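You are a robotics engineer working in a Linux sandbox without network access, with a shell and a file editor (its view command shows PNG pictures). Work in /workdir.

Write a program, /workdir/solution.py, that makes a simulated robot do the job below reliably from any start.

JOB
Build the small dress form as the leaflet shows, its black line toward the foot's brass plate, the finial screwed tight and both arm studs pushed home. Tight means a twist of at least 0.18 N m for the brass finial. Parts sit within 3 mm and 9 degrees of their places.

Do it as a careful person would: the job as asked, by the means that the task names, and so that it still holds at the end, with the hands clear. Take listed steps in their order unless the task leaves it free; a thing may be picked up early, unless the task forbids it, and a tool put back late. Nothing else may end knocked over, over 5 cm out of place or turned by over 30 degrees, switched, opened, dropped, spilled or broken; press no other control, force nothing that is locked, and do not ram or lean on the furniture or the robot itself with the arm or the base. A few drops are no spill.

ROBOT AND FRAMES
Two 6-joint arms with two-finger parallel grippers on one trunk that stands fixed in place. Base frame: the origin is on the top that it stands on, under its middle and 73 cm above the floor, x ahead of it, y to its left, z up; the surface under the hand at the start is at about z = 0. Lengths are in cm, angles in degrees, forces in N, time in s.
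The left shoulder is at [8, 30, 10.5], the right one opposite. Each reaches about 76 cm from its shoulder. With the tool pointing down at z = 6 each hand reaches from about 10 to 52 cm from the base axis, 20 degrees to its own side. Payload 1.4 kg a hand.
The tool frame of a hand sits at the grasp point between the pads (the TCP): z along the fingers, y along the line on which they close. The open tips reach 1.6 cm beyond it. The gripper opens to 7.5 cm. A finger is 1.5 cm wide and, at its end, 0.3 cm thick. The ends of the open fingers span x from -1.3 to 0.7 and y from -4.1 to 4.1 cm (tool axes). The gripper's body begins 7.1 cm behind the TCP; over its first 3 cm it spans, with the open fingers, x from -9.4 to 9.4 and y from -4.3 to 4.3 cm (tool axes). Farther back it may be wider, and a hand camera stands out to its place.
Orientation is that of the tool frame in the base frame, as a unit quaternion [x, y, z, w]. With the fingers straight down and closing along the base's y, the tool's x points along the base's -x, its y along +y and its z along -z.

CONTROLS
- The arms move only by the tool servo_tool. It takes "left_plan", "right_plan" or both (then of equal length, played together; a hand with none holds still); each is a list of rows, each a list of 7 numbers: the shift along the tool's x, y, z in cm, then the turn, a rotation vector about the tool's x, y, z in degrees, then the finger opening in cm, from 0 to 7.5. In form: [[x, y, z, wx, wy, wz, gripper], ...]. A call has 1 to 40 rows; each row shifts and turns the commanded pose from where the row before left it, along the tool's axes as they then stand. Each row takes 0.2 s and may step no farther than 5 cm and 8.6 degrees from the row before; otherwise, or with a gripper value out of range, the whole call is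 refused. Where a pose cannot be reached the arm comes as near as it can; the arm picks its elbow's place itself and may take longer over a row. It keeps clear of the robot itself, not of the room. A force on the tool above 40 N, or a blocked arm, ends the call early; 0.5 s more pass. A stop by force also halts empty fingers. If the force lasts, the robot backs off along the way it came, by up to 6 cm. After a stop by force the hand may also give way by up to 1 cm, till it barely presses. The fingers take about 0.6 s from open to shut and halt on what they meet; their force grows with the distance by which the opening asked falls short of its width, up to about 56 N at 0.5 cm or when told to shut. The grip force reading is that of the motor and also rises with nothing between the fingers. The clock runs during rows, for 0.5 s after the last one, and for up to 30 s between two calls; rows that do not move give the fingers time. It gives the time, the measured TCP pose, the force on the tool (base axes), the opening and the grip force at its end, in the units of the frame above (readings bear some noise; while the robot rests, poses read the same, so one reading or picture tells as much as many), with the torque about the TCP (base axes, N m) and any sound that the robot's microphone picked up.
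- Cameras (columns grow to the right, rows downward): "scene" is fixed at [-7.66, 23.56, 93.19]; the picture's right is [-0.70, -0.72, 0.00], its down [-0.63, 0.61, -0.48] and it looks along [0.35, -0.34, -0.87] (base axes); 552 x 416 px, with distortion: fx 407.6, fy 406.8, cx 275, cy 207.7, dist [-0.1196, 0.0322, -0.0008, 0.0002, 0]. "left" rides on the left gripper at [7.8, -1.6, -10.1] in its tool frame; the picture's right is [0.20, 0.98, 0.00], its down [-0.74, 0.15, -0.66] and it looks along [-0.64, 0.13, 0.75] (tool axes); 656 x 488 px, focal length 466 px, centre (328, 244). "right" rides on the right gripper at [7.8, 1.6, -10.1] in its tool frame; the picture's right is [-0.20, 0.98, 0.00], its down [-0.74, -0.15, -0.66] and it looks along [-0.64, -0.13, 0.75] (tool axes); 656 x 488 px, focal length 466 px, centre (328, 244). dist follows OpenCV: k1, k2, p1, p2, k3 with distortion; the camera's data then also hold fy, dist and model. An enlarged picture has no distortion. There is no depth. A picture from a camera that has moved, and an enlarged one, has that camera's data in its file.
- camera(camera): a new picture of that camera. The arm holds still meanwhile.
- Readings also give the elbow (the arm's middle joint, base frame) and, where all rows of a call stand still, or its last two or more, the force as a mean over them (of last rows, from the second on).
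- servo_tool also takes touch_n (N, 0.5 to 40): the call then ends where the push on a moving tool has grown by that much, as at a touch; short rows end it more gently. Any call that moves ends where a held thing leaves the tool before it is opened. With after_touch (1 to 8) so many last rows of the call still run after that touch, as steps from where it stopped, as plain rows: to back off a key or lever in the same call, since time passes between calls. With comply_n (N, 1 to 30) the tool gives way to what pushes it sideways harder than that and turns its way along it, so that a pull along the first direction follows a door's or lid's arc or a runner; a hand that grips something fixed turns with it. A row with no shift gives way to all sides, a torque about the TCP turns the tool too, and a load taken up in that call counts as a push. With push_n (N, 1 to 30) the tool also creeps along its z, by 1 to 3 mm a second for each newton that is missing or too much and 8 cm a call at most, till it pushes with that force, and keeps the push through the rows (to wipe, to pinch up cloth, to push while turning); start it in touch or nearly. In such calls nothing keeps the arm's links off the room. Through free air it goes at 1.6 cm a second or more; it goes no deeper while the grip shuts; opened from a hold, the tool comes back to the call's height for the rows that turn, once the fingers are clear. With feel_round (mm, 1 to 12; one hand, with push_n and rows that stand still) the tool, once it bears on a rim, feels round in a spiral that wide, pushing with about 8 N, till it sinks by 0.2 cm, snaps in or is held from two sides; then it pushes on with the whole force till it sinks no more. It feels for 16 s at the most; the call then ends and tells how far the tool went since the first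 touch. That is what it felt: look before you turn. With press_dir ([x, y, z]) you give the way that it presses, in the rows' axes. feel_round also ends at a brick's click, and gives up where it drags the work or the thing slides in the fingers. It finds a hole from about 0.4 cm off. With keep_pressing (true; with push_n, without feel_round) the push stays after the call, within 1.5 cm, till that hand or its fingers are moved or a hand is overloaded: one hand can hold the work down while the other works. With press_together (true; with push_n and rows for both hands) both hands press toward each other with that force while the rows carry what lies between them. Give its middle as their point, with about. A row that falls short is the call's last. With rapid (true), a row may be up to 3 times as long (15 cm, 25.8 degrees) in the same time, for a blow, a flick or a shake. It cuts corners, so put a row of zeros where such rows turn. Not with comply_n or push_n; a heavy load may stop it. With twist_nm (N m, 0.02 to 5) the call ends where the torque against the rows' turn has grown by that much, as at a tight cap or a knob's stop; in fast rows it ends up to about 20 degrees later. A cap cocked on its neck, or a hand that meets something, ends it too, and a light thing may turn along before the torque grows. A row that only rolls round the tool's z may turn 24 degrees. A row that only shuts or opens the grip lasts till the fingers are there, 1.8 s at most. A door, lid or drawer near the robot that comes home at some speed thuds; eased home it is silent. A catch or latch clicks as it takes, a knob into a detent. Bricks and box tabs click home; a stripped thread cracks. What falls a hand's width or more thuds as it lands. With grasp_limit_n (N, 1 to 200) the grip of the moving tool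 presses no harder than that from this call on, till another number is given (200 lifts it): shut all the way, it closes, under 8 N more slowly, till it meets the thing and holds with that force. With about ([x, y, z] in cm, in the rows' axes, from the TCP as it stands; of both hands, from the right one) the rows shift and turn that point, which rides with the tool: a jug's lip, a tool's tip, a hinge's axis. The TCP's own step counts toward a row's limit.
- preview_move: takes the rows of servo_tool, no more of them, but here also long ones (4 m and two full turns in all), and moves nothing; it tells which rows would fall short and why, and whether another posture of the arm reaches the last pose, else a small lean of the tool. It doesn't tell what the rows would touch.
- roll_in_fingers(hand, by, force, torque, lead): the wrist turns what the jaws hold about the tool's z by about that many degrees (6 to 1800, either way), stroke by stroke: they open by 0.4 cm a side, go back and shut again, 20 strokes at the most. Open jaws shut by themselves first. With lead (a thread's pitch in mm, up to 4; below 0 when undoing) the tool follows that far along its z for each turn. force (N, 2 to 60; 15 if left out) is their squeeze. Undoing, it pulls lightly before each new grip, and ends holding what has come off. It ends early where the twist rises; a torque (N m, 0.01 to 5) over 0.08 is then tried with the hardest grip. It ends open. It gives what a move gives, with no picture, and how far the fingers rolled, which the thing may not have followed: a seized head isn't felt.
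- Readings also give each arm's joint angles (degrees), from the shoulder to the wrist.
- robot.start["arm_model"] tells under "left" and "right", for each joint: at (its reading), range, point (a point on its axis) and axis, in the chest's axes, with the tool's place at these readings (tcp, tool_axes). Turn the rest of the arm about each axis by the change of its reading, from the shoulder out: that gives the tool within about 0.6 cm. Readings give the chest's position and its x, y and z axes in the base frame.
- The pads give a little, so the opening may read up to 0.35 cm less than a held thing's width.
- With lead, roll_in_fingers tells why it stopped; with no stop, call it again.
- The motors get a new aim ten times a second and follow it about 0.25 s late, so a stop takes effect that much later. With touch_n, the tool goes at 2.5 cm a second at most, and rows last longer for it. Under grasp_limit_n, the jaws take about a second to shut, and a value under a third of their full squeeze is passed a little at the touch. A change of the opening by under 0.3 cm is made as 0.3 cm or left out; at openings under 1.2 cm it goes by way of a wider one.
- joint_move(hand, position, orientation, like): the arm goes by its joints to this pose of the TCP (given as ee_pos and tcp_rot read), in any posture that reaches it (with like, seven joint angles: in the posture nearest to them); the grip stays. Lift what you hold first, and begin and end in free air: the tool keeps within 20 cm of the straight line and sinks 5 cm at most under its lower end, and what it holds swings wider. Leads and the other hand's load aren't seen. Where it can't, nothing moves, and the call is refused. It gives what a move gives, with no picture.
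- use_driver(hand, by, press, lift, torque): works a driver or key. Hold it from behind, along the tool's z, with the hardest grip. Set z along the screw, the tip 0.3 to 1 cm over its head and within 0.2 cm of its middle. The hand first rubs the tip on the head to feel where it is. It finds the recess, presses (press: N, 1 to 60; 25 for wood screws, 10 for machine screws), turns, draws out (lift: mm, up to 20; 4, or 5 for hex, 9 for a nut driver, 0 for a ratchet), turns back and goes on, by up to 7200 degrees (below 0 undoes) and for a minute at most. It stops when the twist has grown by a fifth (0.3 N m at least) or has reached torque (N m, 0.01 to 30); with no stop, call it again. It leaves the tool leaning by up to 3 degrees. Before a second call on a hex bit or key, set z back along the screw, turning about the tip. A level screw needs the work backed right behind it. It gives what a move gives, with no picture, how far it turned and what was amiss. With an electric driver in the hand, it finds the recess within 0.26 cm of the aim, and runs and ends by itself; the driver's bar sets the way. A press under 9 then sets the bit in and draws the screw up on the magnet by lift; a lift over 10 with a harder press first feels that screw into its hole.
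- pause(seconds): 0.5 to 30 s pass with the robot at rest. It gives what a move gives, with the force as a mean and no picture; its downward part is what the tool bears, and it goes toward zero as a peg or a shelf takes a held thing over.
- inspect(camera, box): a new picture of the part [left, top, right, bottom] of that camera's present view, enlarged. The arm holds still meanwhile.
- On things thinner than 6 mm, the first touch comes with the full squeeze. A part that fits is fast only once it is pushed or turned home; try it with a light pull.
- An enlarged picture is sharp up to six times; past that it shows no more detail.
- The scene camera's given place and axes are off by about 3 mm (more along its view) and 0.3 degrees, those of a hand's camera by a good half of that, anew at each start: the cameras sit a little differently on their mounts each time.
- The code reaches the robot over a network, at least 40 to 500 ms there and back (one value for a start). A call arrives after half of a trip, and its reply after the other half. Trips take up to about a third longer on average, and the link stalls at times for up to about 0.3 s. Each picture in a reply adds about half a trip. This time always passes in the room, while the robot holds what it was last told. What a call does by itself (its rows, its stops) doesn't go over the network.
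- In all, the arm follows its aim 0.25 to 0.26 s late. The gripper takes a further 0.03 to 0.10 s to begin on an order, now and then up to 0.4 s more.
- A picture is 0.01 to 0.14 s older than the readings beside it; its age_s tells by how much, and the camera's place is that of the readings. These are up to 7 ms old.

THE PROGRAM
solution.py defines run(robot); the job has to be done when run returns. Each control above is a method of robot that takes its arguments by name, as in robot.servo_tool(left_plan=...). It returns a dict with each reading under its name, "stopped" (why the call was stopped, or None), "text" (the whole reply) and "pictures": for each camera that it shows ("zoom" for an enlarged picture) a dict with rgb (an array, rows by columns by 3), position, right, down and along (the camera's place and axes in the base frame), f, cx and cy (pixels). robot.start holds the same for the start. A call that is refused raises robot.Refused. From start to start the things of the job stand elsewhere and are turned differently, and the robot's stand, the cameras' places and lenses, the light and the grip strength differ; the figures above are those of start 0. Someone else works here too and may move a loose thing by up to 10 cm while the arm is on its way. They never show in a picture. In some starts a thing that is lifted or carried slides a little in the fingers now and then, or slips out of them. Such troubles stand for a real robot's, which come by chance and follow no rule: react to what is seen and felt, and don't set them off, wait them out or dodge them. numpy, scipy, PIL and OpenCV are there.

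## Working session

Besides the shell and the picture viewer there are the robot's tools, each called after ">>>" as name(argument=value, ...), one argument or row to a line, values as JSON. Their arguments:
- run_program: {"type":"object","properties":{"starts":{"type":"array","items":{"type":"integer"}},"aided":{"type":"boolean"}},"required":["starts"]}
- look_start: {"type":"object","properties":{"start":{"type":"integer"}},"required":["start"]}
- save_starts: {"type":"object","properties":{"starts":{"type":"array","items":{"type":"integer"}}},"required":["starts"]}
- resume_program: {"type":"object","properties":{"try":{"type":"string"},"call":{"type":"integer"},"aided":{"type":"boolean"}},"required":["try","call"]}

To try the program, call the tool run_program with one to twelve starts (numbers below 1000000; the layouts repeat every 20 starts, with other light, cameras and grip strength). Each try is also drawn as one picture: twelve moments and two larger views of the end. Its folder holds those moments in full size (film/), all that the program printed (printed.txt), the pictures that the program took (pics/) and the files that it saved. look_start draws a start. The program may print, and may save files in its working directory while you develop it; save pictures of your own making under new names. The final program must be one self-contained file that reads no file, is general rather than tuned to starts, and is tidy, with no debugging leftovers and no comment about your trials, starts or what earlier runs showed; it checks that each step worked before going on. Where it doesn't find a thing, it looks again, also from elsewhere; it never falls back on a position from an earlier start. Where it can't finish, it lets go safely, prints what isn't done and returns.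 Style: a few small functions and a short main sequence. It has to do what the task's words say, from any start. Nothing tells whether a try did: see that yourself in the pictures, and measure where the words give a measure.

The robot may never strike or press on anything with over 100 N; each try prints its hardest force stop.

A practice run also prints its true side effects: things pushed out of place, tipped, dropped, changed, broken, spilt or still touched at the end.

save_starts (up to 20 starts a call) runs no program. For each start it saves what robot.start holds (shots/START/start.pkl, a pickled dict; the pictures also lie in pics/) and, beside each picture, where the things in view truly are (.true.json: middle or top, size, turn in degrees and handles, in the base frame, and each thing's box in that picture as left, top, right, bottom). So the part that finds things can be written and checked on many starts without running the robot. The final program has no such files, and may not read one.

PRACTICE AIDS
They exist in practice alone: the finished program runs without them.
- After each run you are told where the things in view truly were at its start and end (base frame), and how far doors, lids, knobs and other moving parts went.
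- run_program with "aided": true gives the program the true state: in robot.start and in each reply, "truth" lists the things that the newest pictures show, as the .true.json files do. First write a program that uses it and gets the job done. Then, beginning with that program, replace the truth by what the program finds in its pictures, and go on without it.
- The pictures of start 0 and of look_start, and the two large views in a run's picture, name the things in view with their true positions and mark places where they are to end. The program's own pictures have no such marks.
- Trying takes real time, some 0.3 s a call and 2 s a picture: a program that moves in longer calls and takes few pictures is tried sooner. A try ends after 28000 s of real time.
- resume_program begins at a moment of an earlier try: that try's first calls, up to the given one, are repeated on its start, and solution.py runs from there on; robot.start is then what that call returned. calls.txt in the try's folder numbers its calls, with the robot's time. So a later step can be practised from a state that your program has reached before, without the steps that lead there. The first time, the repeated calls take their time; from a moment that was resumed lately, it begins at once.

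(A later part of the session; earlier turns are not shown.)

```bash
cd /workdir; cat src/arm.py src/main.py
```

```text
# ---------------------------------------------------------------- free space

# Upright blocks that bound each thing: middle x, y, half length, half width, corner radius, bottom, top.
BLOCKS = {
    "foot": [(0, 0, 6.8, 6.8, 6.8, 0, 1.4), (0, 0, 1.7, 1.5, 0, 0, 3.4)],
    "column": [(0, 0, 0.7, 0.5, 0, 0, 25.3), (0, 0, 1.4, 1.4, 1.4, 2, 2.4)],
    "holder": [(0, 0, 5, 6, 0, 0, 0.8), (0, 3, 1.7, 1.5, 0, 0, 2.9), (0, -3.8, 2, 1, 0, 0, 5)],
    "stem": [(0, 0, 1.65, 1.65, 1.65, 0, 3.8)],
    "hem plate": [(0, 0, 4.4, 2.9, 2.7, 0, 0.8)],
    "hip": [(0, 0.2, 4.35, 2.9, 2.7, 0, 3.6)],
    "waist": [(0, 0, 4, 2.65, 2.5, 0, 3.2)],
    "rib": [(0, -0.2, 3.6, 2.5, 2.4, 0, 2)],
    "bust": [(0, -0.4, 4, 2.85, 2.5, 0, 2.6)],
    "shoulder": [(0, 0, 4, 2.55, 2.3, 0, 2.4), (0, 0, 2.5, 1.7, 1.6, 0, 3.4)],
    "neck": [(0, 0, 1.45, 1.45, 1.45, 0, 1.7)],
    "neck plate": [(0, 0, 1.7, 1.7, 1.7, 0, 0.8)],
    "finial": [(0, 0, 1.35, 1.35, 1.35, 0, 2.7)],
    "stud 1": [(0, 0, 1.05, 1.05, 1.05, 1.6, 2.85), (0, 0, 0.35, 0.35, 0.35, 0, 1.6)],
    "stud 2": [(0, 0, 1.05, 1.05, 1.05, 1.6, 2.85), (0, 0, 0.35, 0.35, 0.35, 0, 1.6)],
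}
ROBOT_BLOCKS = [(0, 0, 5.5, 5.5, 5.5, 0, 14), (-8, 0, 10, 3.5, 3.5, 0, 90),
                (6.4, 30, 6, 6, 6, 0, 14.2), (6.4, -30, 6, 6, 6, 0, 14.2),
                (5, 30, 4.7, 11, 2, 0, 6.2), (5, -30, 4.7, 11, 2, 0, 6.2)]
# Balls that fill a finger (y from its pad outward) and the gripper's body: x, y, z, radius.
FINGER_BALLS = np.array([
    (-0.1, 0.1, 1.0, 0.6), (-0.1, 0.1, 0, 0.7), (-1.2, 0.1, 0, 0.6), (-0.2, 0.2, -1.4, 0.8), (-2.1, 0.2, -1.4, 0.7),
    (-0.4, 0.6, -3, 1.0), (-3.0, 0.6, -3, 1.0), (-0.7, 1.2, -5.3, 1.4), (-3, 1.2, -5.3, 1.4), (-5.5, 1.2, -5.3, 1.4),
    (-8.2, 1.2, -6.6, 1.5), (-0.7, 1.2, -8, 1.5), (-4.4, 1.2, -8, 1.5), (-8.2, 1.2, -8.5, 1.5)])
BODY_BALLS = np.array([(x, y, -8.8, 1.8) for x in (-1, -4.4, -7.8) for y in (-2.8, 0, 2.8)] + [(-4.4, 0, -12.5, 3.4)])
TRAVEL_ROOM = 2.0
RANDOM = np.random.default_rng(0)


def hand_balls(hand, opening):
    side = 1 if hand == "right" else -1
    finger = FINGER_BALLS + [0, opening / 2, 0, 0]
    stalk = np.linspace((-1, 0.4 * side, -12.6, 0.8), (7, 1.6 * side, -11.4, 0.8), 5)
    return np.vstack([finger, finger * [1, -1, 1, 1], BODY_BALLS, stalk, [(8.7, 1.8 * side, -11.1, 1.8)]])


def thing_balls(name):
    balls = []
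    for x, y, a, b, corner, low, high in BLOCKS[name]:
        radius = min(b, (high - low) / 2)
        for z in np.linspace(low + radius, high - radius, int((high - low) / 2) + 1):
            middles = ring(z, a - radius, b - radius, 2 if corner else SQUARE)[::48 if a - radius < 0.3 else 3]
            balls += [(*middle, radius) for middle in middles + [x, y, 0]]
    return np.array(balls)


def link_balls(hand, q):
    """Middles of the balls that fill an arm's links; the first four are the upper arm's."""
    shoulder, elbow, wrist, root, _ = chain(hand, q)
    plane = rot(2, q[..., 0])
    knee = elbow + plane @ rot(1, q[..., 1:3].sum(-1)) @ [-6.0, 0, 3]
    motor = root + plane @ rot(1, q[..., 1:4].sum(-1)) @ [-5.5, 0, 0]
    upper = [shoulder + (elbow - shoulder) * t for t in (0.2, 0.45, 0.7, 1)]
    fore = [knee + (wrist - knee) * t for t in (0, 0.25, 0.5, 0.75, 1)]
    return np.stack(upper + fore + [root, motor], -2), np.array([4, 4, 4.5, 5.5, 6, 6, 6, 6, 6, 5, 5])


def block_distance(points, block):
    x, y, a, b, corner, low, high = block
    dx, dy = np.abs(points[..., 0] - x) - a + corner, np.abs(points[..., 1] - y) - b + corner
    flat = np.hypot(np.maximum(dx, 0), np.maximum(dy, 0)) + np.minimum(np.maximum(dx, dy), 0) - corner
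    dz = np.maximum(points[..., 2] - high, low - points[..., 2])
    return np.hypot(np.maximum(flat, 0), np.maximum(dz, 0)) + np.minimum(np.maximum(flat, dz), 0)


def leaflet_distance(points):
    """Distance from the leaning leaflet, from the wall behind it and from the far side of the aisle along the table."""
    y, z = points[..., 1], points[..., 2]
    board = np.maximum(block_distance(points, (0, 0, 21, 9.7, 0, 0, 26.5)), 0.495 * z - 0.869 * (y + 9.7))
    return np.min([board, 14 - y, y + 87], 0)


def free_space(places, points, skip=()):
    """Distance of points from the robot's fixed parts and from the things at their places."""
    room = np.min([block_distance(points, block) for block in ROBOT_BLOCKS], 0)
    for name, place in places.items():
        if name not in skip:
            local = (points - place[:3, 3]) @ place[:3, :3]
            near = [leaflet_distance(local)] if name == "leaflet" else [block_distance(local, b) for b in BLOCKS[name]]
            room = np.minimum(room, np.min(near, 0))
    return room


# ---------------------------------------------------------------- arms

class Trouble(Exception):
    """A step did not work out."""


class OutOfReach(Trouble):
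    """A move was not begun because the arm could not follow it."""


def tool_pose(position, heading, tilt, lean=0.0):
    """The tool with its fingers swung up from straight down by tilt, toward heading."""
    return pose(position, rot(2, heading) @ rot(0, lean) @ rot(1, 180 - np.asarray(tilt)))


class Arm:
    """One arm, moved in true tool poses. Its joints are springs, so a force is asked for as a bend of them."""

    GAINS = np.array([80.0, 80, 80, 10, 10, 10])
    FRICTION = np.array([0.7, 1.1, 1.5, 1.5, 1.4, 0.9])

    def __init__(self, robot, hand, places):
        self.robot, self.hand, self.places = robot, hand, places
        self.other = None
        self.reply = robot.start
        self.opening = self.width
        self.errors, self.doubt, self.hazards, self.barred = np.zeros(9), 2.5, [], []
        self.given_mount = self.mount = None
        self.held, self.hold, self.load, self.weight = None, None, {}, 0.0
        self.bias, self.force = np.zeros(6), np.zeros(6)
        self.command = self.read
        self.posture = self.q

    @property
    def read(self):
        turned = Rotation.from_quat(self.reply[self.hand + "_tcp_rot"]).as_matrix()
        return pose(self.reply[self.hand + "_ee_pos"], turned)

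    @property
    def q(self):
        return inverse(self.hand, self.read)[0]

    @property
    def tool(self):
        return self.tool_at(self.q)

    @property
    def aim(self):
        return self.tool_at(self.posture)

    @property
    def width(self):
        return self.reply[self.hand + "_grip_width"]

    def joints(self, tools):
        q, reach = inverse(self.hand, pose(-self.errors[6:]) @ tools)
        q = q - self.errors[:6]
        return q, np.minimum(reach, np.minimum(q - Q_LOW, Q_HIGH - q).min(-1))

    def tool_at(self, q, errors=None):
        """The true tool pose for joint readings; errors are the joints' zero errors and a shift of the base."""
        errors = self.errors if errors is None else errors
        return pose(errors[6:]) @ forward(self.hand, q + errors[:6])

    def hides(self, eye, points, q=None):
        middles, radii = self.balls(self.q if q is None else q)
        return near_sight_lines(eye, points, middles, radii + 0.7).any(0)

    def screen(self):
        """A test for the sight lines that the hand and its load block as they stand now."""
        hand = Mesh([*finger_solids(self.width - 0.15), box(-4.3, 0, 5.2, 4.5, -15, -7)])
        load, local = {self.held: self.hold} if self.held else {}, inv(self.tool)

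        def blocked(eye, points, skip):
            eye, points = apply(local, eye)[0], apply(local, points)
            return hand.hides(eye, points) | behind_things(load, eye, points, skip)

        return blocked

    def look(self):
        """A view through the hand's camera, with the joint readings that it was taken at."""
        view = View(self.robot.camera(camera=self.hand)["pictures"][self.hand])
        if self.mount is None:
            self.given_mount = self.mount = inv(self.read) @ view.camera
        view.q = inverse(self.hand, view.camera @ inv(self.given_mount))[0]
        view.camera = self.tool_at(view.q) @ self.mount
        screens = self.screen(), self.other.screen(), partial(behind_things, self.places)
        view.blocked = lambda *sight: np.any([screen(*sight) for screen in screens], 0)
        return view

    def balls(self, q, opening=None):
        """Middles and radii of balls that fill the links, the hand and its load."""
        balls = hand_balls(self.hand, self.width if opening is None else opening)
        for name, at in self.load.items() if self.held else ():
            load = thing_balls(name)
            balls = np.vstack([balls, np.c_[apply(self.hold @ at, load[:, :3]), load[:, 3]]])
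        links, radii = link_balls(self.hand, q)
        middles = np.concatenate([links + self.errors[6:], apply(self.tool_at(q), balls[:, :3])], -2)
        return middles, np.r_[radii, balls[:, 3]]

    def room(self, q, opening=None, skip=(), low=False, alone=False):
        """Least gap to anything for each posture; low lets the fingertips and the load reach the table."""
        points, radii = self.balls(q, opening)
        room = (free_space(self.places, points[:, 2:], skip) - radii[2:]).min(1)
        height = points[..., 2] - radii
        for x, y, top in self.hazards:
            room = np.minimum(room, (block_distance(points[:, 3:], (x, y, 3, 3, 0, 0, top)) - radii[3:]).min(1))
        for posture in self.barred:
            room = np.minimum(room, np.abs(q - posture).max(1) / 4 - 1)
        if low:
            height = height + 3.0 * (apply(inv(self.tool_at(q)), points)[..., 2] > -4.5)
        own = np.linalg.norm(points[:, 11:, None] - points[:, None, :4], axis=-1) - radii[11:, None] - radii[:4]
        room = np.minimum(np.minimum(room, height.min(1)) - self.doubt, own.min((1, 2)) - 0.4)
        return room if alone else np.minimum(room, self.apart(q, self.other.q, opening) - 1.0)

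    def apart(self, q, other_q, opening=None):
        """Gap to the other arm for each posture."""
        (points, radii), (others, sizes) = self.balls(q, opening), self.other.balls(other_q)
        return ((cdist(points.reshape(-1, 3), others) - sizes).min(1).reshape(points.shape[:2]) - radii).min(1)

    def fits(self, tools, room=0.5, spare=5.0, **how):
        """Which of the tool poses are in reach and clear of everything."""
        q, reach = self.joints(tools)
        good = reach > spare
        if good.any():
            good[good] = self.room(q[good], **how) > room
        return good

    def anchor(self):
        """Make the robot's commanded pose known again by sending it to where the arm stands."""
        self.posture = np.clip(self.q, Q_LOW + 1, Q_HIGH - 1)
        self.command = forward(self.hand, self.posture)
        quaternion = Rotation.from_matrix(self.command[:3, :3]).as_quat()
        try:
            self.reply = self.robot.joint_move(hand=self.hand, position=self.command[:3, 3].tolist(),
                                               orientation=quaternion.tolist())
        except self.robot.Refused:
            self.command = self.read
        self.bias, self.force = np.zeros(6), np.zeros(6)

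    def rows(self, commands):
        rows, last = [], self.command
        for command in commands:
            shift, angle = gap(last, command)
            count = int(max(shift / 4.9, angle / 8.4)) + 1
            for step in between(last, command, np.arange(1, count + 1) / count):
                row = inv(last) @ step
                rows.append(([*row[:3, 3].tolist(), *rotvec(row).tolist(), float(self.opening)], step))
                last = step
        return rows

    def play(self, commands, **options):
        rows = self.rows(commands)
        for first in range(0, len(rows), 40):
            plan, ends = zip(*rows[first:first + 40])
            plan = {self.hand + "_plan": list(plan)}
            preview = self.robot.preview_move(**plan)["text"]
            if "short" in preview:
                dev_log("PREVIEW", preview[:130], quiet=True)  #dev
                if "body" in preview:
                    row = int(re.search(r"row (\d+)", preview)[1])
                    self.barred.append(inverse(self.hand, ends[row - 1])[0])
                self.anchor()
                raise OutOfReach(f"the {self.hand} arm cannot go that way")
            self.reply = self.other.reply = self.robot.servo_tool(**plan, **options)
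            self.command = pose(ends[-1][:3, 3], turn(rotvec(ends[-1])))
            dev_reply(self)  #dev
            stopped, short = self.reply["stopped"], "short" in self.reply["text"]
            if stopped or short:
                self.anchor()
            if stopped or short and len(rows) > 1:
                raise Trouble(f"{self.hand} arm: {stopped or 'a move fell short'}")

    def bent(self, q, force):
        """The command that holds the arm at q while the tool bears its load and gives this force."""
        torque = jacobian(self.hand, q).T @ (force + [0, 0, self.weight, 0, 0, 0])
        return forward(self.hand, np.clip(q + self.bias + np.degrees(torque / self.GAINS), Q_LOW + 1, Q_HIGH - 1))

    def course(self, legs):
        commands = []
        for tool, force, count in legs:
            force = np.r_[force, np.zeros(6)][:6]
            shift, angle = gap(self.aim, tool)
            shares = np.linspace(0, 1, max(count, int(shift / 2.5) + 1, int(angle / 6) + 1) + 1)[1:]
            q, reach = self.joints(between(self.aim, tool, shares))
            if reach.min() < -3:
                raise OutOfReach(f"the {self.hand} arm cannot reach along that line")
            commands += [self.bent(a, self.force + (force - self.force) * s) for a, s in zip(q, shares)]
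            self.posture, self.force = q[-1], force
        return commands

    def go(self, *legs):
        """Move along straight legs, each a tool pose, the force to give there and the least number of rows."""
        self.play(self.course(legs))

    def settle(self, before, tool, within=0.12, tries=4):
        """Come in to a pose until the readings agree. Each joint comes from one side, so that its friction repeats."""
        self.go((before, 0, 3))
        q = self.joints(tool)[0]
        away = self.posture - q + np.sign(self.posture - q) * self.FRICTION
        self.posture = q
        for attempt in range(tries):
            if attempt:
                self.trim()
            self.play([self.bent(q + share * away, self.force) for share in (0.7, 1, 1, 0.7, 0.45, 0.25, 0.1, 0)])
            shift, angle = gap(tool, self.tool)
            dev_log("   settle", shift, angle, quiet=True)  #dev
            if shift < within and angle < 7 * within:
                return

    def trim(self):
        """Add to later commands what the joints have lagged behind this one."""
        self.bias = np.clip(self.bias + self.posture - self.q, -5, 5)

    def jaws(self, opening, force=200.0):
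        if 0 < opening == self.opening:
            return
        self.opening = min(opening, 7.5)
        self.play([self.command], grasp_limit_n=force)

    def passable(self, a, b, ends, upright):
        q = np.linspace(a, b, int(np.abs(a - b).max() / 2.5) + 2)
        if self.held and (self.tool_at(q) @ self.hold @ np.r_[upright[0], 0])[:, 2].min() < upright[1]:
            return False
        need = np.min([room - 0.2 + 0.06 * np.abs(q - end).max(1) for end, room in ends], 0)
        need = np.minimum(need, TRAVEL_ROOM)
        return all((self.room(q[k::4]) > need[k::4]).all() for k in (1, 3, 2, 0) if k < len(q))

    def route(self, goal, direct):
        """Postures that lead clear of everything from here to the goal, by two random trees."""
        start = self.posture
        ends = list(zip((start, goal), self.room(np.array([start, goal]))))
        upright = None
        if self.held:
            up = (self.aim @ self.hold)[2, :3]
            last = (self.tool_at(goal) @ self.hold)[2, :3] @ up
            upright = up, min(last - 0.02, 0.98 if self.held in ("foot", "holder") else 0.8)
        if direct and self.passable(start, goal, ends, upright):
            return [start, goal]
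        trees = [[start]], [[goal]]
        for attempt in range(60):
            q = start + (goal - start) * RANDOM.uniform(-0.2, 1.2, (30, 1)).clip(0, 1)
            jolt = RANDOM.normal(size=(30, 6)) * [15, 20, 20, 10, 5, 8] * min(0.6 + attempt / 12, 2.5)
            jolt[:, 3] -= jolt[:, 1] + jolt[:, 2]
            q = np.clip(q + jolt, Q_LOW + [4, 4, 36, 4, 12, 4], Q_HIGH - [4, 4, 4, 4, 12, 4])
            q = q[(self.room(q) > TRAVEL_ROOM) & (np.abs(self.joints(self.tool_at(q))[0] - q).max(1) < 1)]
            for node in q[:8]:
                paths = []
                for tree in trees:
                    near = [tree[0]] + sorted(tree[1:], key=lambda path: np.linalg.norm(path[-1] - node))[:2]
                    path = next((p for p in near if self.passable(p[-1], node, ends, upright)), None)
                    if path:
                        tree.append(path + [node])
                        paths.append(path)
                if len(paths) == 2:
                    return paths[0] + [node] + paths[1][::-1]
        raise OutOfReach(f"no free way for the {self.hand} arm")

    def travel(self, tool, tries=3):
        """Go to a tool pose round whatever is in the way."""
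        way = self.route(self.joints(tool)[0], tries == 3)
        self.bias, self.force = np.zeros(6), np.zeros(6)
        commands = []
        for a, b in zip(way, way[1:]):
            poses = forward(self.hand, np.linspace(a, b, 11))
            shift, angle = gap(poses[:-1], poses[1:])
            count = int(10 * max(shift.max() / 4.2, angle.max() / 7.5) * (1.4 if self.held else 1)) + 3
            pace = np.minimum(np.minimum(np.arange(1, count + 1), np.arange(count, 0, -1)), 3)
            commands += [self.bent(a + (b - a) * s, self.force) for s in np.cumsum(pace) / pace.sum()]
        self.posture = way[-1]
        try:
            self.play(commands + commands[-1:])
        except OutOfReach:
            dev_log("way", np.array(way), quiet=True)  #dev
            if tries == 1:
                raise
            self.travel(tool, tries - 1)


# ---------------------------------------------------------------- the building site

@contextmanager
def supposing(cell, foot, without=()):
    """For planning: the form stands finished on this foot, and only the given loose parts are gone from the table."""
    real = dict(cell.places)
    cell.places.update({"foot": foot, **{name: foot @ up(SEATS[name]) for name in ("column", *without)}})
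    try:
        yield
    finally:
        cell.places.clear()
        cell.places.update(real)


def site_costs(cell, foot):
    """How awkward the steps of the job would be, one after the other, with the foot at this place."""
    racked = cell.places["column"] @ symmetries("column")
    with supposing(cell, foot, LOOSE):
        holes = stud_holes(cell).values()
        yield sum(best_presser(arm, hole).cost for arm, hole in zip(cell.arms, holes))
        for name in ("shoulder", "hem plate", "stem", "finial"):
            yield min((grip.cost for grip in build_grips(cell, name, foot, False)), default=np.inf)
        yield min((grip_cost(grip, "column", racked).min() for grip in build_grips(cell, "column", foot, False)),
                  default=np.inf)
        yield sum(min(grip.cost for grip in starting_grips(cell, hole)) for hole in holes)
        yield sum(taking_cost(cell, name) - 1 for name in STUDS)
        yield 40 / max(len(orbit_of(arm, cell.places["finial"])) + 0.1 for arm in cell.arms)
        yield 3 * min(grip.cost for grip in build_grips(cell, "shoulder", foot))
    ends = apply(foot, [(0, 0, 1), (0, 0, 27)])
    hidden = near_sight_lines(cell.scene.eye, ends, MAST[:, :3], MAST[:, 3] + 2).any(0) | ~cell.scene.frames(ends, 20)
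    yield 3 * hidden.any()


def in_the_way(cell, name, site, spots):
    """For each spot of a loose part, infinite if it is on the site or could not be taken beside the form."""
    near = np.linalg.norm((spots - site)[:, :2, 3], axis=1) - BLOCKS[name][0][2] - 6.8
    with supposing(cell, site, [other for other in LOOSE if SEATS[other] < SEATS[name]]):
        costs = taking_costs(cell, name, spots)
    return np.where((near > 1.2) & (costs < 4), 0, np.inf)


def choose_site(cell):
    """The place for the foot at which both arms get at the form best, with few parts to be cleared away."""
    foot, options = cell.places["foot"], []
    moving = np.array([taking_cost(cell, name) for name in LOOSE]).clip(max=8)
    grid = np.mgrid[18:43:2, -14:15:2, 60:121:6].reshape(3, -1).T
    for x, y, heading in grid[np.abs((grid - (26, 0, 90)) / (1, 1, 4)).sum(1).argsort()]:
        site = upright((x, y, 0), heading + 180 * (abs(wrap(heading - heading_of(foot))) > 90))
        if free_space(cell.places, site[:3, 3], ("foot", *LOOSE)) > 8.2:
            crowd = np.array([free_space({name: cell.places[name]}, site[:3, 3]) for name in LOOSE])
            total = 0.5 * moving[crowd < 9].sum() + 0.2 * (crowd < 12).sum()
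            for cost in site_costs(cell, site):
                total += cost
                if total > min((option[0] for option in options), default=1e3):
                    break
            else:
                options.append((total, site))
    if not options:
        raise Trouble("there is no place where the arms can build the form")
    dev_log("site", options[-1][0], options[-1][1][:2, 3], heading_of(options[-1][1]), quiet=True)  #dev
    return options[-1][1]


def astray(place, most_shift, most_angle, spots):
    shift, angle = gap(place, spots)
    return np.where((shift < most_shift) & (angle < most_angle), 0, np.inf)


def place_foot(cell):
    site = choose_site(cell)
    for name in LOOSE:
        if in_the_way(cell, name, site, cell.places[name][None])[0]:
            bring(cell, name, lambda spots: in_the_way(cell, name, site, spots) + (16 - gap(site, spots)[0]).clip(0) / 6)
    bring(cell, "foot", partial(astray, site, 1.2, 4), [site])


def return_holder(cell):
    targets = cell.holder_place @ upright(RANDOM.uniform(-1.2, 1.2, (30, 3)), RANDOM.uniform(-7, 7, 30))
    bring(cell, "holder", partial(astray, cell.holder_place, 3.2, 18), targets)


# ---------------------------------------------------------------- the finished form

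def lean_of(cell):
    """How far the finial stands beside the foot's axis, by the scene camera; None if that cannot be seen."""
    points = apply(cell.places["foot"], [(0, 0, 27), (5, 0, 1), (-5, 0, 1), (0, 5, 1), (0, -5, 1)])
    for arm in cell.arms:
        stand_aside(arm, cell.scene.eye, points)
    view, shifts = cell.overview(points[:3]), []
    for group in ({"foot": cell.places["foot"]}, crown(cell.places)):
        place = next(iter(group.values()))
        mesh = joined({name: inv(place) @ at for name, at in group.items()})
        found = fit([view], mesh, [place], 2.5, (1, 1, 0.02, 0.5, 0.5, 3), (*group, "column"))
        dev_log("lean", found.score, found.seen, (found.pose - place)[:3, 3], quiet=True)  #dev
        if found.score < 0.3:
            return None
        shifts.append((found.pose - place)[:3, 3] * [1, 1, 0])
    return shifts[1] - shifts[0]


def straighten(cell):
    """The column has play in the foot and can stay leaning; stand it upright by the finial."""
    for attempt in range(5):
        lean, finial = lean_of(cell), cell.places["finial"]
        if attempt if lean is None else np.linalg.norm(lean) < 0.32 + 0.05 * attempt:
            return
        arm, grasps = go_to_finial(cell)
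        axis, grasp = sweep_back(arm, finial, grasps), grasps[len(grasps) // 2]
        arm.go(*[(axis @ grasp, 0, 1) for grasp in grasps[:len(grasps) // 2]])
        arm.settle(up(0.5) @ axis @ grasp, axis @ grasp, 0.2)
        arm.jaws(0, 15)
        goal = pose((finial - axis)[:3, 3] * [1, 1, 0] if lean is None else -lean) @ arm.tool
        for _ in range(2):
            arm.go((goal, 0, 6))
            arm.trim()
        arm.jaws(3.2)
        arm.jaws(5.5)
        arm.go((backed(arm.aim, 4), 0, 4))
    raise Trouble("the form does not stay upright")


# ---------------------------------------------------------------- the whole job

def keep_track(cell):
    """Notice the loose things at whose places the scene camera shows bare table."""
    view = View(cell.robot.camera(camera="scene")["pictures"]["scene"], cell.blocked)
    for name in ("holder", *LOOSE):
        if name in cell.places and cell.places[name][2, 3] < 0.6:
            _, y, a, b, _, _, top = BLOCKS[name][0]
            inside, around = (apply(cell.places[name], ring(z, share * a, share * b, 2) + [0, y, 0])
                              for z, share in ((top, 0.7), (0, 2.2)))
            inside, around = inside[view.shows(inside, (name,))], around[view.shows(around)]
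            if min(len(inside), len(around)) > 12:
                tints = [np.median(tint(sample(view.rgb, view.project(points))), 0) for points in (inside, around)]
                if np.linalg.norm((tints[0] - tints[1]) / TINT_SPREAD) < 0.5:
                    dev_log("gone", name, tints[0] - tints[1])  #dev
                    find_again(cell, name)


def put_aside(cell, arm):
    """Set the load down at the easiest free spot."""
    pitch = pitch_for(arm.held, arm.tool @ arm.hold)
    grip, spots = Grip(arm, inv(arm.hold), opening_for(arm.held), 0), free_spots(cell, arm.held, pitch, 1000)
    costs = putting_cost(grip, arm.held, spots) + gap(arm.tool, spots)[0] / 50
    if np.isinf(costs).all():
        raise Trouble(f"no place to put the {arm.held} down")
    rest(arm.other)
    set_down(grip, spots[costs.argmin()])


def come_clear(arm):
    """After a mishap, draw the hand back from whatever it stands at; a threaded load goes up off the column."""
    arm.anchor()
    if arm.held in SEATS:
        x, y, z = (inv(arm.places["foot"]) @ arm.tool @ arm.hold)[:3, 3]
        top = 4 if np.hypot(x, y) > 3 or arm.held == "column" else 27.5
        arm.go((up(max(top + 1 - z, 0)) @ arm.aim, 0, int(2 * (top - z))))
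    elif arm.room(arm.q[None])[0] < 1:
        if not arm.held and arm.width > 0.5:
            arm.jaws(arm.width + 1.5)
        ways = np.array([backed(arm.aim, 4), up(4) @ arm.aim, up(2) @ backed(arm.aim, 3)])
        q, reach = arm.joints(ways)
        arm.go((ways[np.argmax(arm.room(q) + reach.clip(max=0))], 0, 6))


def note_drop(cell, arm):
    """Take note of a load that has left the fingers; returns it in a list if it has to be looked for."""
    name, load, foot = arm.held, arm.tool @ arm.hold, cell.places.get("foot")
    arm.held, arm.weight = None, 0.0
    if name in SEATS and name != "finial":
        x, y, z = (inv(foot) @ load)[:3, 3]
        if np.hypot(x, y) < 1.5 and z < (2.8 if name == "column" else 24.8):
            cell.places[name] = foot @ up(SEATS[name])
            return []
    put(cell.places, arm.load, settled(name, load))
    cell.fallen.add(name)
    return [name]


def recover(cell, trouble):
    """Free the hands and find what has been lost, so that the step can begin anew."""
    lost = [trouble.name] if isinstance(trouble, Lost) else []
    for arm in cell.arms:
        if arm.held:
            arm.jaws(0)
        if arm.held and arm.width < 0.5:
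            lost = [name for name in lost if name != arm.held] + note_drop(cell, arm)
        come_clear(arm)
    for arm in cell.arms:
        if arm.held in STANDING:
            lost = [name for name in lost if name != arm.held]
            check_hold(arm)
            put_aside(cell, arm)
    for name in dict.fromkeys(lost):
        if name in cell.places:
            find_again(cell, name)


def persist(cell, step, *names):
    """Carry out a step, and after a mishap put things in order and begin it again."""
    trouble = None
    for _ in range(6):
        try:
            if trouble:
                recover(cell, trouble)
            keep_track(cell)
            for name in sorted(cell.fallen):
                stand_up(cell, name)
            return step(cell, *names)
        except Trouble as error:
            trouble = error
            dev_trouble(cell, trouble)  #dev
    raise trouble


def withdraw(cell):
    """Put down whatever the hands hold and fold the arms back."""
    with suppress(Trouble):
        for arm in cell.arms:
            come_clear(arm)
            if arm.held:
                put_aside(cell, arm)
    for arm in cell.arms:
        with suppress(Trouble):
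            rest(arm)


STEPS = {
    "find the parts": (survey,),
    "place the foot": (place_foot,),
    "set the column": (set_column,),
    **{f"thread the {name}": (thread, name) for name in list(SEATS)[1:-1]},
    "start the finial": (start_finial,),
    "tighten the finial": (tighten_finial,),
    **{f"push {name} home": (fit_stud, name) for name in STUDS},
    "leave the holder at its place": (return_holder,),
    "stand the form upright": (straighten,),
}


def run(robot):
    cell, todo = Cell(robot), dict(STEPS)
    cell = start(robot); todo = {k: v for k, v in todo.items() if k not in cell.__dict__.setdefault("done", [])}  #dev
    try:
        for title, step in list(todo.items()):
            persist(cell, *step)
            del todo[title]
            cell.done.append(title); checkpoint(cell, "%02d" % len(cell.done))  #dev
        print("The dress form is built.")
    except (Trouble, robot.Refused) as trouble:
        print(f"Stopped: {trouble}. Not done: {', '.join(todo)}.")
    withdraw(cell)
    dev_end(cell)  #dev
```

```bash
cd /workdir; cat src/plan.py src/job.py
```

```text
# ---------------------------------------------------------------- choosing grips and spots

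GRIP_HEIGHTS = {"foot": 3.4, "stem": 2.6, "finial": 2.4, "hip": 2.2, "bust": 2.1, "rib": 2.2, "hem plate": 1.72,
                "neck plate": 1.72}
PIN = 1.6
# A stud as it lies: the origin under its head, x along its pin and z up.
LYING = pose([0, 0, PIN], np.array([[0, 0, -1], [0, -1, 0], [-1, 0, 0]]))


def grasp_of(name, heading, tilt, lean=0, behind=0.0, height=None):
    """A tool pose in a thing's frame, with the pads across its middle or some way behind that."""
    height = height or GRIP_HEIGHTS.get(name, 1.9) + (BLOCKS[name][0][3] + 1) * abs(np.sin(np.radians(lean)))
    back = rot(2, heading)[:, 0] * (behind + np.sin(np.radians(tilt)))
    return tool_pose([0, BLOCKS[name][0][1], height] - back, heading, tilt, lean)


def stud_grasp(heading, tilt):
    """A grasp of a lying stud's head with the fingers kept behind its underside."""
    tool = tool_pose([0, 0, 0], heading, tilt)
    outline = apply(tool, np.vstack([np.linspace((0.63, 0, 1.5), (0.74, 0, -1.35)),
                                     np.linspace((-0.45, 0, 1.5), (-2.72, 0, -1.35))]))
    height = -apply(tool, [0.1, 0, 1.5])[0, 2] - 0.1 - 0.6 * np.cos(np.radians(tilt))
    ahead = outline[outline[:, 2] + height < 1.3, 0].max()
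    return LYING @ pose([-ahead - 0.3, 0, height]) @ tool


def stud_grips(arm, heading, tilt, cost):
    """A grasp of a stud, rolled more or less about its axis."""
    return [Grip(arm, pose(rotation=rot(2, roll)) @ stud_grasp(heading, tilt), 4.5, cost + abs(roll) / 100)
            for roll in range(-45, 46, 15)]


def headings_of(name):
    return range(0, 360, 30 if name in ROUND else 180 if name in SLICES else 90)


def symmetries(name):
    step = 360 if name in (*LINED, *STUDS) else 15 if name in ROUND else 180
    return pose(rotation=rot(2, np.arange(0, 360, step)))


def opening_for(name):
    return 6.0 if name == "foot" else min(2 * BLOCKS[name][0][3] + 2.5, 7.5)


def table_grips(cell, name):
    if toppled(name, cell.places[name]):
        frame = inv(resting(name, (0, 0, 0), 0, pitch_for(name, cell.places[name])))
        return [Grip(arm, frame @ grasp_of(name, heading, tilt, height=height), opening_for(name) + 0.5, 1)
                for arm in cell.arms for heading in (0, 180)
                for tilt, height in ((0, 1.9), (20, 1.8), (35, 1.7), (46, 1.65), (-25, 1.8))]
    if name in STUDS:
        slants = (0, 56), (0, 45), (0, 30), (180, -15), (180, 0)
        by_its_ends = [backed(LYING @ tool_pose([0.2, 0, 0], heading, tilt), 0.9) for heading in (90, -90) for tilt in (0, 20, 40)]
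        return [grip for arm in cell.arms for slant in slants for grip in stud_grips(arm, *slant, 1)] + [
            Grip(arm, grasp, 4.5, 2.5) for arm in cell.arms for grasp in by_its_ends]
    if name == "holder":
        return [Grip(arm, pose([0, y, 0]) @ grasp_of(name, heading, tilt, height=height), opening, 1 + abs(tilt) / 100)
                for y, height, opening, headings in ((3, 2.9, 5.5, (0, 90, 180, 270)), (-3.8, 4.2, 4.2, (90, 270)))
                for arm in cell.arms for heading in headings for tilt in (0, 20, 40, -25)]
    slants = [(tilt, 0) for tilt in (0, 20, 40, -25)]
    if name in (*LINED, "finial"):
        slants += [(tilt, lean) for tilt in (0, 35) for lean in (-8, 8)]
    return [Grip(arm, grasp_of(name, heading, tilt, lean), opening_for(name), 1 + abs(tilt) / 100 + abs(lean) / 6)
            for arm in cell.arms for heading in headings_of(name) for tilt, lean in slants]


def strain(arm, tools, opening, skip, least=0.3):
    """How awkward each row of tool poses is; infinite where one is out of reach or meets something."""
    q, reach = arm.joints(tools)
    reach, room = reach.min(1), np.zeros(len(tools))
    good = reach > 4
    if good.any():
        room[good] = arm.room(q[good].reshape(-1, 6), opening, skip, low=True, alone=True).reshape(good.sum(), -1).min(1)
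    return np.where(room > least, (1 - reach / 15).clip(0) + (1 - reach / 90) / 10 + (1 - room / 1.5).clip(0), np.inf)


def moving_with(name):
    return (name, *STUDS) if name == "holder" else (name,)


def grip_cost(grip, name, places, skip=()):
    tools = places @ grip.grasp
    stages = np.stack([tools, backed(tools, 3), backed(tools), up(6) @ tools], 1)
    tips = apply(tools, [(0, -grip.opening / 2, 1.5), (0, grip.opening / 2, 1.5)])[..., 2].min(-1)
    return np.where(tips > 0, grip.cost, np.inf) + strain(grip.arm, stages, grip.opening, skip or moving_with(name))


def putting_cost(grip, name, places):
    return grip_cost(grip._replace(grasp=unrolled(name, grip.grasp)), name, places)


def taking_costs(cell, name, places):
    return np.min([grip_cost(grip, name, places) for grip in table_grips(cell, name)], 0)


def taking_cost(cell, name):
    return taking_costs(cell, name, cell.places[name][None])[0]


def on_top(cell, points, margin=3):
    """Whether points lie well inside the part of the table that the things themselves stood on."""
    return np.array([cv2.pointPolygonTest(cell.top, tuple(point[:2]), True) > margin for point in points])


def free_spots(cell, name, pitch, count=250):
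    spots = np.c_[RANDOM.uniform((12, -50), (50, 50), (4000, 2)), np.zeros(4000)]
    spots = spots[on_top(cell, spots, 9 if name in (*STUDS, "holder") else 3)]
    girth = np.hypot(*MESHES[name].edges[:, 0, :2].T).max()
    spots = spots[free_space(cell.places, spots, moving_with(name)) > max(girth, 2.5) + 1.5][:count]
    return resting(name, spots, RANDOM.uniform(0, 360, len(spots)), pitch)


def next_move(cell, name, spots, ends):
    """The grip and spot that begin the easiest way over the table to a spot with a low end cost.

    The first spot is where the thing stands; None means that it had best stay there."""
    grips = table_grips(cell, name)
    costs = np.array([np.r_[grip_cost(grip, name, spots[:1]), putting_cost(grip, name, spots[1:])] for grip in grips]) / 2
    remaining = ends
    for _ in range(4):
        onward = (costs + remaining)[:, 1:]
        remaining = np.minimum(ends, (costs + onward.min(1, keepdims=True)).min(0))
    if np.isinf(remaining[0]):
        raise Trouble(f"no way to take the {name}")
    best = (costs[:, 0] + onward.min(1)).argmin()
    dev_log("move", name, grips[best].arm.hand, grips[best].cost, remaining[0], ends[0], spots[1 + onward[best].argmin()][:2, 3], quiet=True)  #dev
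    return (grips[best], spots[1 + onward[best].argmin()]) if remaining[0] < ends[0] else None


def best_drag(cell, name):
    """The easiest way to slide a thing to where it can be taken: its cost, the arm, its pose and the shift."""
    place, (_, _, length, _, _, _, _), top = cell.places[name], BLOCKS[name][0], BLOCKS[name][-1][6]
    shifts = np.array([far * rot(2, way)[:, 0] for far in (5, 9, 13, 18) for way in range(0, 360, 15)])
    path = place[:3, 3] + shifts[:, None] * np.linspace(0, 1, 10)[:, None]
    clear = free_space(cell.places, path, (name,))
    shifts = shifts[(clear.min(1) > min(clear[0, 0] - 0.2, length + 0.5)) & on_top(cell, path[:, -1])]
    best = np.inf, None, None, None
    if len(shifts):
        ends = taking_costs(cell, name, pose(shifts) @ place) + np.linalg.norm(shifts, axis=1) / 40
        heading, tilt = np.mgrid[0:360:15, -30:51:10].reshape(2, -1)
        tools = backed(tool_pose(place[:3, 3] + [0, 0, top - 0.2], heading, tilt), 1.6)
        for shift, end in zip(shifts[ends.argsort()[:6]], np.sort(ends)):
            for arm in cell.arms:
                stages = np.stack([backed(tools), tools, pose(shift / 2) @ tools, pose(shift) @ backed(tools, 0.1)], 1)
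                costs = end + strain(arm, stages, 0, (name,)) + np.abs(tilt) / 60
                best = min(best, (costs.min(), arm, tools[costs.argmin()], shift), key=lambda option: option[0])
    return best


def drag(cell, name):
    """Slide a thing out of an awkward corner with shut fingertips in its hole; returns whether that was done."""
    upright_with_hole = name in LOOSE[:-1] and pitch_of(cell.places[name]) < 45
    awkward = taking_cost(cell, name) if upright_with_hole else 0
    cost, arm, tool, shift = best_drag(cell, name) if awkward > 2.6 else (np.inf,) * 4
    if not cost < awkward + 0.5:
        return False
    dev_log("drag", name, arm.hand, awkward, cost, shift, quiet=True)  #dev
    before = cell.places[name]
    rest(arm.other)
    arm.jaws(0)
    arm.travel(backed(tool))
    locate(arm, name)
    tool = pose((cell.places[name] - before)[:3, 3]) @ tool
    arm.settle(backed(tool, 3), up(0.7) @ tool, 0.18)
    arm.go((tool, 0, 3), (tool, (0, 0, -3), 3), (pose(shift) @ tool, (0, 0, -3), 24))
    cell.places[name] = pose((arm.tool - tool)[:3, 3] * [1, 1, 0]) @ cell.places[name]
    arm.go((up(1) @ arm.aim, 0, 5), (up(1) @ backed(arm.aim, 5), 0, 5))
    locate(arm, name)
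    return True


def bring(cell, name, end_cost, targets=()):
    """Hand a thing over the table until its place has a low end cost."""
    for _ in range(7):
        place = cell.places[name]
        spots = np.array([place, *targets, *free_spots(cell, name, pitch_for(name, place))])
        ends = end_cost(spots)
        if ends[0] < ends.min() + 1:
            return
        if not drag(cell, name):
            move = next_move(cell, name, spots, ends)
            if move is None:
                return
            take(move[0], name)
            set_down(*move)
    raise Trouble(f"the {name} does not get to a good place")


def present(cell, name, grips):
    """Move the holder if a part in it cannot be taken where it stands."""
    def costs(spots, skip):
        places = [spots @ RACKED[name] @ by for by in symmetries(name)]
        return np.min([grip_cost(grip, name, at, skip) for grip in grips for at in places], 0)

    def end_cost(spots):
        if costs(spots[:1], (name,))[0] < np.inf:
            return np.zeros(len(spots))
        return np.r_[np.inf, costs(spots[1:], ("holder", *RACKED)) + gap(spots[0], spots[1:])[0] / 20]

    bring(cell, "holder", end_cost)


def look_over(cell, name):
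    """See from close by, across its axis, which way up a fallen thing has come to rest."""
    place = cell.places[name]
    arm = vantage(cell.arms, name, middle_of(name, place), lambda sights: 4 * np.abs(sights @ place[:3, 2]))
    if arm:
        view = arm.look()
        fits = [identify(view, cell.places, name, MESHES[name], middle_of(name, place), pitch) for pitch in PITCHES[name]]
        found = max(fits, key=lambda found: found.score)
        dev_fit(view, name, found)  #dev
        dev_log("look over", NF[0], name, np.array([f.score for f in fits]), truly(cell, name) if RAW else "", quiet=True)  #dev
        if found.score < 0.4:
            raise Lost(name)
        cell.places[name] = perch(cell.places, name, middle_of(name, found.pose)) @ settled(name, found.pose)
    return pitch_of(cell.places[name])


def stand_up(cell, name):
    """Turn a fallen thing over, most of a quarter turn at a time; it tips the rest of the way by itself."""
    for _ in range(5):
        pitch = look_over(cell, name)
        if not toppled(name, cell.places[name]):
            return cell.fallen.discard(name)
        if name in LINED:
            break
        leaning = [spot for by in (68, 78) for spot in free_spots(cell, name, pitch - by, 300)]
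        bring(cell, name, lambda spots: np.where(pitch_of(spots) < pitch - 60, pitch_of(spots) / 30, np.inf), leaning)
    raise Trouble(f"the {name} has fallen over and cannot be stood up")


# ---------------------------------------------------------------- fitting parts together

SWUNG = ("hem plate", "hip", "waist")
SWING = up(1.2) @ pose(rotation=rot(1, -11)) @ up(-1.2)


def mate(arm, mouth, inward, side, lean=(10, 9), begin=(0.5, 0.4), play=0.0, push=3.5, shove=2.0):
    """Start a square peg in its slot: lean one corner in, slide it into the slot's corner and straighten.

    inward is 1 when the arm holds the peg and -1 when it holds the slot; play is how far the other part gives."""
    corner = inward * np.array(side)
    leaning = np.multiply(lean, [-side[1], side[0]])

    def leg(slide, share, height, down, across=(0, 0), twist=0.0, rows=3):
        tool = mouth @ pose([*(slide * corner), height], turn([*(share * leaning), twist])) @ inv(arm.hold)
        force = mouth[:3, :3] @ [*(shove * corner * across), -push * down]
        return tool, np.r_[force, np.cross(tool[:3, :3] @ arm.hold[:3, 3], force) / 100], rows

    near, far = -np.array(begin), play + 0.3
    arm.settle(leg(near, 1, 2 - inward / 2, 0)[0], leg(near, 1, 1.15 - 0.55 * inward, 0)[0])
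    for legs in ([leg(near, 1, 0, 0, rows=5), leg(near, 1, 0, 1, rows=2)],
                 [leg(far, 1, -0.1, 1, (0.7, 0.7), rows=8)],
                 [leg(far, 1, -0.2, 1, (1, 0), 3), leg(far, 1, -0.3, 1, (0, 1), -3), leg(far, 1, -0.3, 1, (0.4, 0.4))],
                 [leg(play, 0.4, -0.4, 1, (0.3, 0.3), 2), leg(play / 2, 0, -0.7, 1, twist=-2), leg(0, 0, -1.4, 1)]):
        arm.go(*legs)
        dev_log("  mate", (inv(mouth) @ arm.tool @ arm.hold)[:3, 3], rotvec(inv(mouth) @ arm.tool @ arm.hold), quiet=True)  #dev
    return -(inv(mouth) @ arm.tool @ arm.hold)[2, 3]


def corners_in_reach(arm, mouth, grasp):
    """The corners toward which the arm can lean a part over a mouth, easiest first, with its poses and room to spare."""
    sides = np.array([(1, 1), (-1, -1), (1, -1), (-1, 1)])
    leaning = mouth @ pose([0, 0, 1], turn(11 * np.c_[-sides[:, 1], sides[:, 0], np.zeros(4)])) @ grasp
    reach = arm.joints(leaning)[1]
    order = np.argsort(-reach)[:max((reach > 6).sum(), 1)]
    return sides[order], [mouth @ up(2) @ grasp, *leaning[order]], reach.max()


def join(arm, mouth, inward, **how):
    """Line the load up with a thing's mouth and start it there, trying each corner in turn."""
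    hover = mouth @ up(2 - inward / 2) @ inv(arm.hold)
    rest(arm.other)
    arm.travel(up(1.5) @ hover)
    sides, tools, _ = corners_in_reach(arm, mouth, inv(arm.hold))
    dev_log("join", arm.hand, arm.held, sides.tolist(), _, quiet=True)  #dev
    vantage([arm.other], *watching(arm, mouth, tools))
    for attempt in range(10):
        arm.go((hover, 0, 5))
        found = line_up(arm, mouth)
        started = mate(arm, found, inward, sides[attempt % len(sides)], **how) > 0.7
        if arm.held == "neck plate":
            found = line_up(arm, mouth)
            started = (found - arm.tool @ arm.hold)[2, 3] > 0.27
            dev_log("plate depth", (found - arm.tool @ arm.hold)[2, 3], quiet=True)  #dev
        if started:
            dev_log("joined", arm.held, attempt, quiet=True)  #dev
            return found
    raise Trouble(f"the {arm.held} does not go on")


def swing_back(arm):
    """Let the threaded part pivot in a light grip, so that the gripper's body will pass beside the column."""
    arm.jaws(0, 10)
    arm.go((arm.aim @ SWING, 0, 8))
    arm.hold = inv(SWING) @ arm.hold


def lower(arm, seat, push=3.0):
    """Slide the load down to its seat, rocking it where it binds."""
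    before = np.inf
    for attempt in range(12):
        height = (arm.tool @ arm.hold - seat)[2, 3]
        dev_log("  lower", (inv(seat) @ arm.tool @ arm.hold)[:3, 3], rotvec(inv(seat) @ arm.tool @ arm.hold), quiet=True)  #dev
        if height < 0.7 and before <= 4:
            return
        goal, rock = max(height - 4, 0), 2.5 * (height > before - 0.5)
        ways = [(rock, 0, 0), (0, rock, rock), (-rock, 0, 0), (0, -rock, -rock)] * bool(rock) + [(0, 0, 0)]
        force = (0, 0, -push if goal == 0 else -1)
        arm.go(*[(seat @ pose([0, 0, goal], turn(way)) @ inv(arm.hold), force, 3 if rock else 8) for way in ways])
        before = height
    raise Trouble(f"the {arm.held} does not slide down to its seat")


def build_grips(cell, name, foot, thorough=True):
    """The grips with which an arm can put a part on the form; thorough also asks how well the other arm could watch."""
    if name == "column":
        slants = [(tilt, 0, height) for tilt, height in ((58, 4.6), (58, 7), (66, 6.5), (66, 9), (76, 9), (76, 12))]
        stages, opening = [1.4, 3.4, 9], 4.5
    else:
        slants = [(55, 0, 3.3) if name == "stem" else (45, 0.15 if "plate" in name else 0.3, None)]
        stages, opening = [SEATS[name], (SEATS[name] + 26) / 2, 26, 29.5], opening_for(name)
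    grips, mouth = [], foot @ up(3.38 if name == "column" else 25.4)
    for arm in cell.arms:
        for rank, (tilt, behind, height) in enumerate(slants):
            grasps = np.array([grasp_of(name, heading, tilt, 0, behind, height) for heading in headings_of(name)])
            tools = foot @ up(np.array(stages)) @ grasps[:, None]
            if name in SWUNG:
                tools[:, :2] = tools[:, :2] @ SWING
            costs = strain(arm, np.concatenate([tools, backed(tools[:, :1], 4)], 1), opening, ("foot", *SEATS))
            if name in ROUND:
                costs[costs.argsort()[1:]] = np.inf
            for grasp, cost in zip(grasps[costs < np.inf], costs[costs < np.inf]):
                _, leaning, spare = corners_in_reach(arm, mouth, grasp)
                watched = outlook(arm.other, *watching(arm, mouth, leaning))[0] if thorough else 0
                cost += max(1 - spare / 20, 0) + np.clip(watched - 4, 0, 6) / 2
                grips.append(Grip(arm, grasp, opening, 2 * cost + rank / 2))
    return grips


def fetch(cell, name, grips=None):
    """Take a part with a grip for building, after handing it over the table to where that is possible."""
    for arm in cell.arms:
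        if arm.held == name:
            return arm
    turns, grips = symmetries(name), grips or build_grips(cell, name, cell.places["foot"])
    if not grips:
        raise Trouble(f"no arm can put the {name} on the form")

    def costs(spots):
        places = (spots[:, None] @ turns).reshape(-1, 4, 4)
        return np.array([grip_cost(grip, name, places).reshape(len(spots), -1) for grip in grips])

    if "holder" in company(cell.places, name):
        present(cell, name, table_grips(cell, name) if name in STUDS else grips)
    for _ in range(2):
        sure = name not in LINED or find_line(cell, name)
        bring(cell, name, lambda spots: costs(spots).min((0, 2)))
        if sure:
            break
    else:
        raise Trouble(f"cannot make out the black line of the {name}")
    here = costs(cell.places[name][None])[:, 0]
    grip, by = np.unravel_index(here.argmin(), here.shape)
    cell.places[name] = cell.places[name] @ turns[by]
    take(grips[grip], name)
    checkpoint(cell, "took " + name)  #dev
    return grips[grip].arm


def seat_load(arm, seat, opening):
    """Lower the load to its seat and let go; take hold again if the camera shows it hanging above."""
    name, place = arm.held, arm.places["foot"] @ up(SEATS[arm.held])
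    for _ in range(3):
        lower(arm, seat)
        let_go(arm, opening, place)
        arm.go((backed(arm.aim, 4), 0, 5))
        view = arm.look()
        found = fit([view], MESHES[name], [seat], 1.5, (0.25, 0.25, 0.6, 1.5, 1.5, 3), (name,))
        dev_fit(view, name, found)  #dev
        dev_log("seated", NF[0], name, found.score, (found.pose - seat)[:3, 3], quiet=True)  #dev
        if found.score < 0.45 or (found.pose - seat)[2, 3] < 0.8:
            return
        arm.go((backed(arm.aim, -4), 0, 5))
        arm.places[name] = found.pose
        shut_on(arm, name)
    raise Trouble(f"the {name} does not stay on its seat")


def set_column(cell):
    if "column" in company(cell.places, "foot"):
        return
    arm = fetch(cell, "column")
    mouth = join(arm, cell.places["foot"] @ up(3.38), 1)
    seat_load(arm, pose(mouth[:3, 3], rot(2, heading_of(mouth))) @ up(SEATS["column"] - 3.38), 4.5)


def thread(cell, name):
    if name in company(cell.places, "foot"):
        return
    arm, foot = fetch(cell, name), cell.places["foot"]
    begin = (0.35, 0.3) if name in ROUND else (0.3, 0.12)
    mouth = join(arm, foot @ up(25.4), -1, lean=(9, 7), begin=begin, play=1.2, push=3, shove=1.2)
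    seat = pose([*foot[:2, 3], mouth[2, 3] - 25.4 + SEATS[name]], foot[:3, :3])
    rest(arm.other)
    if name in SWUNG:
        lower(arm, up(21 - SEATS[name]) @ seat, 0)
        swing_back(arm)
    seat_load(arm, seat, opening_for(name))
```

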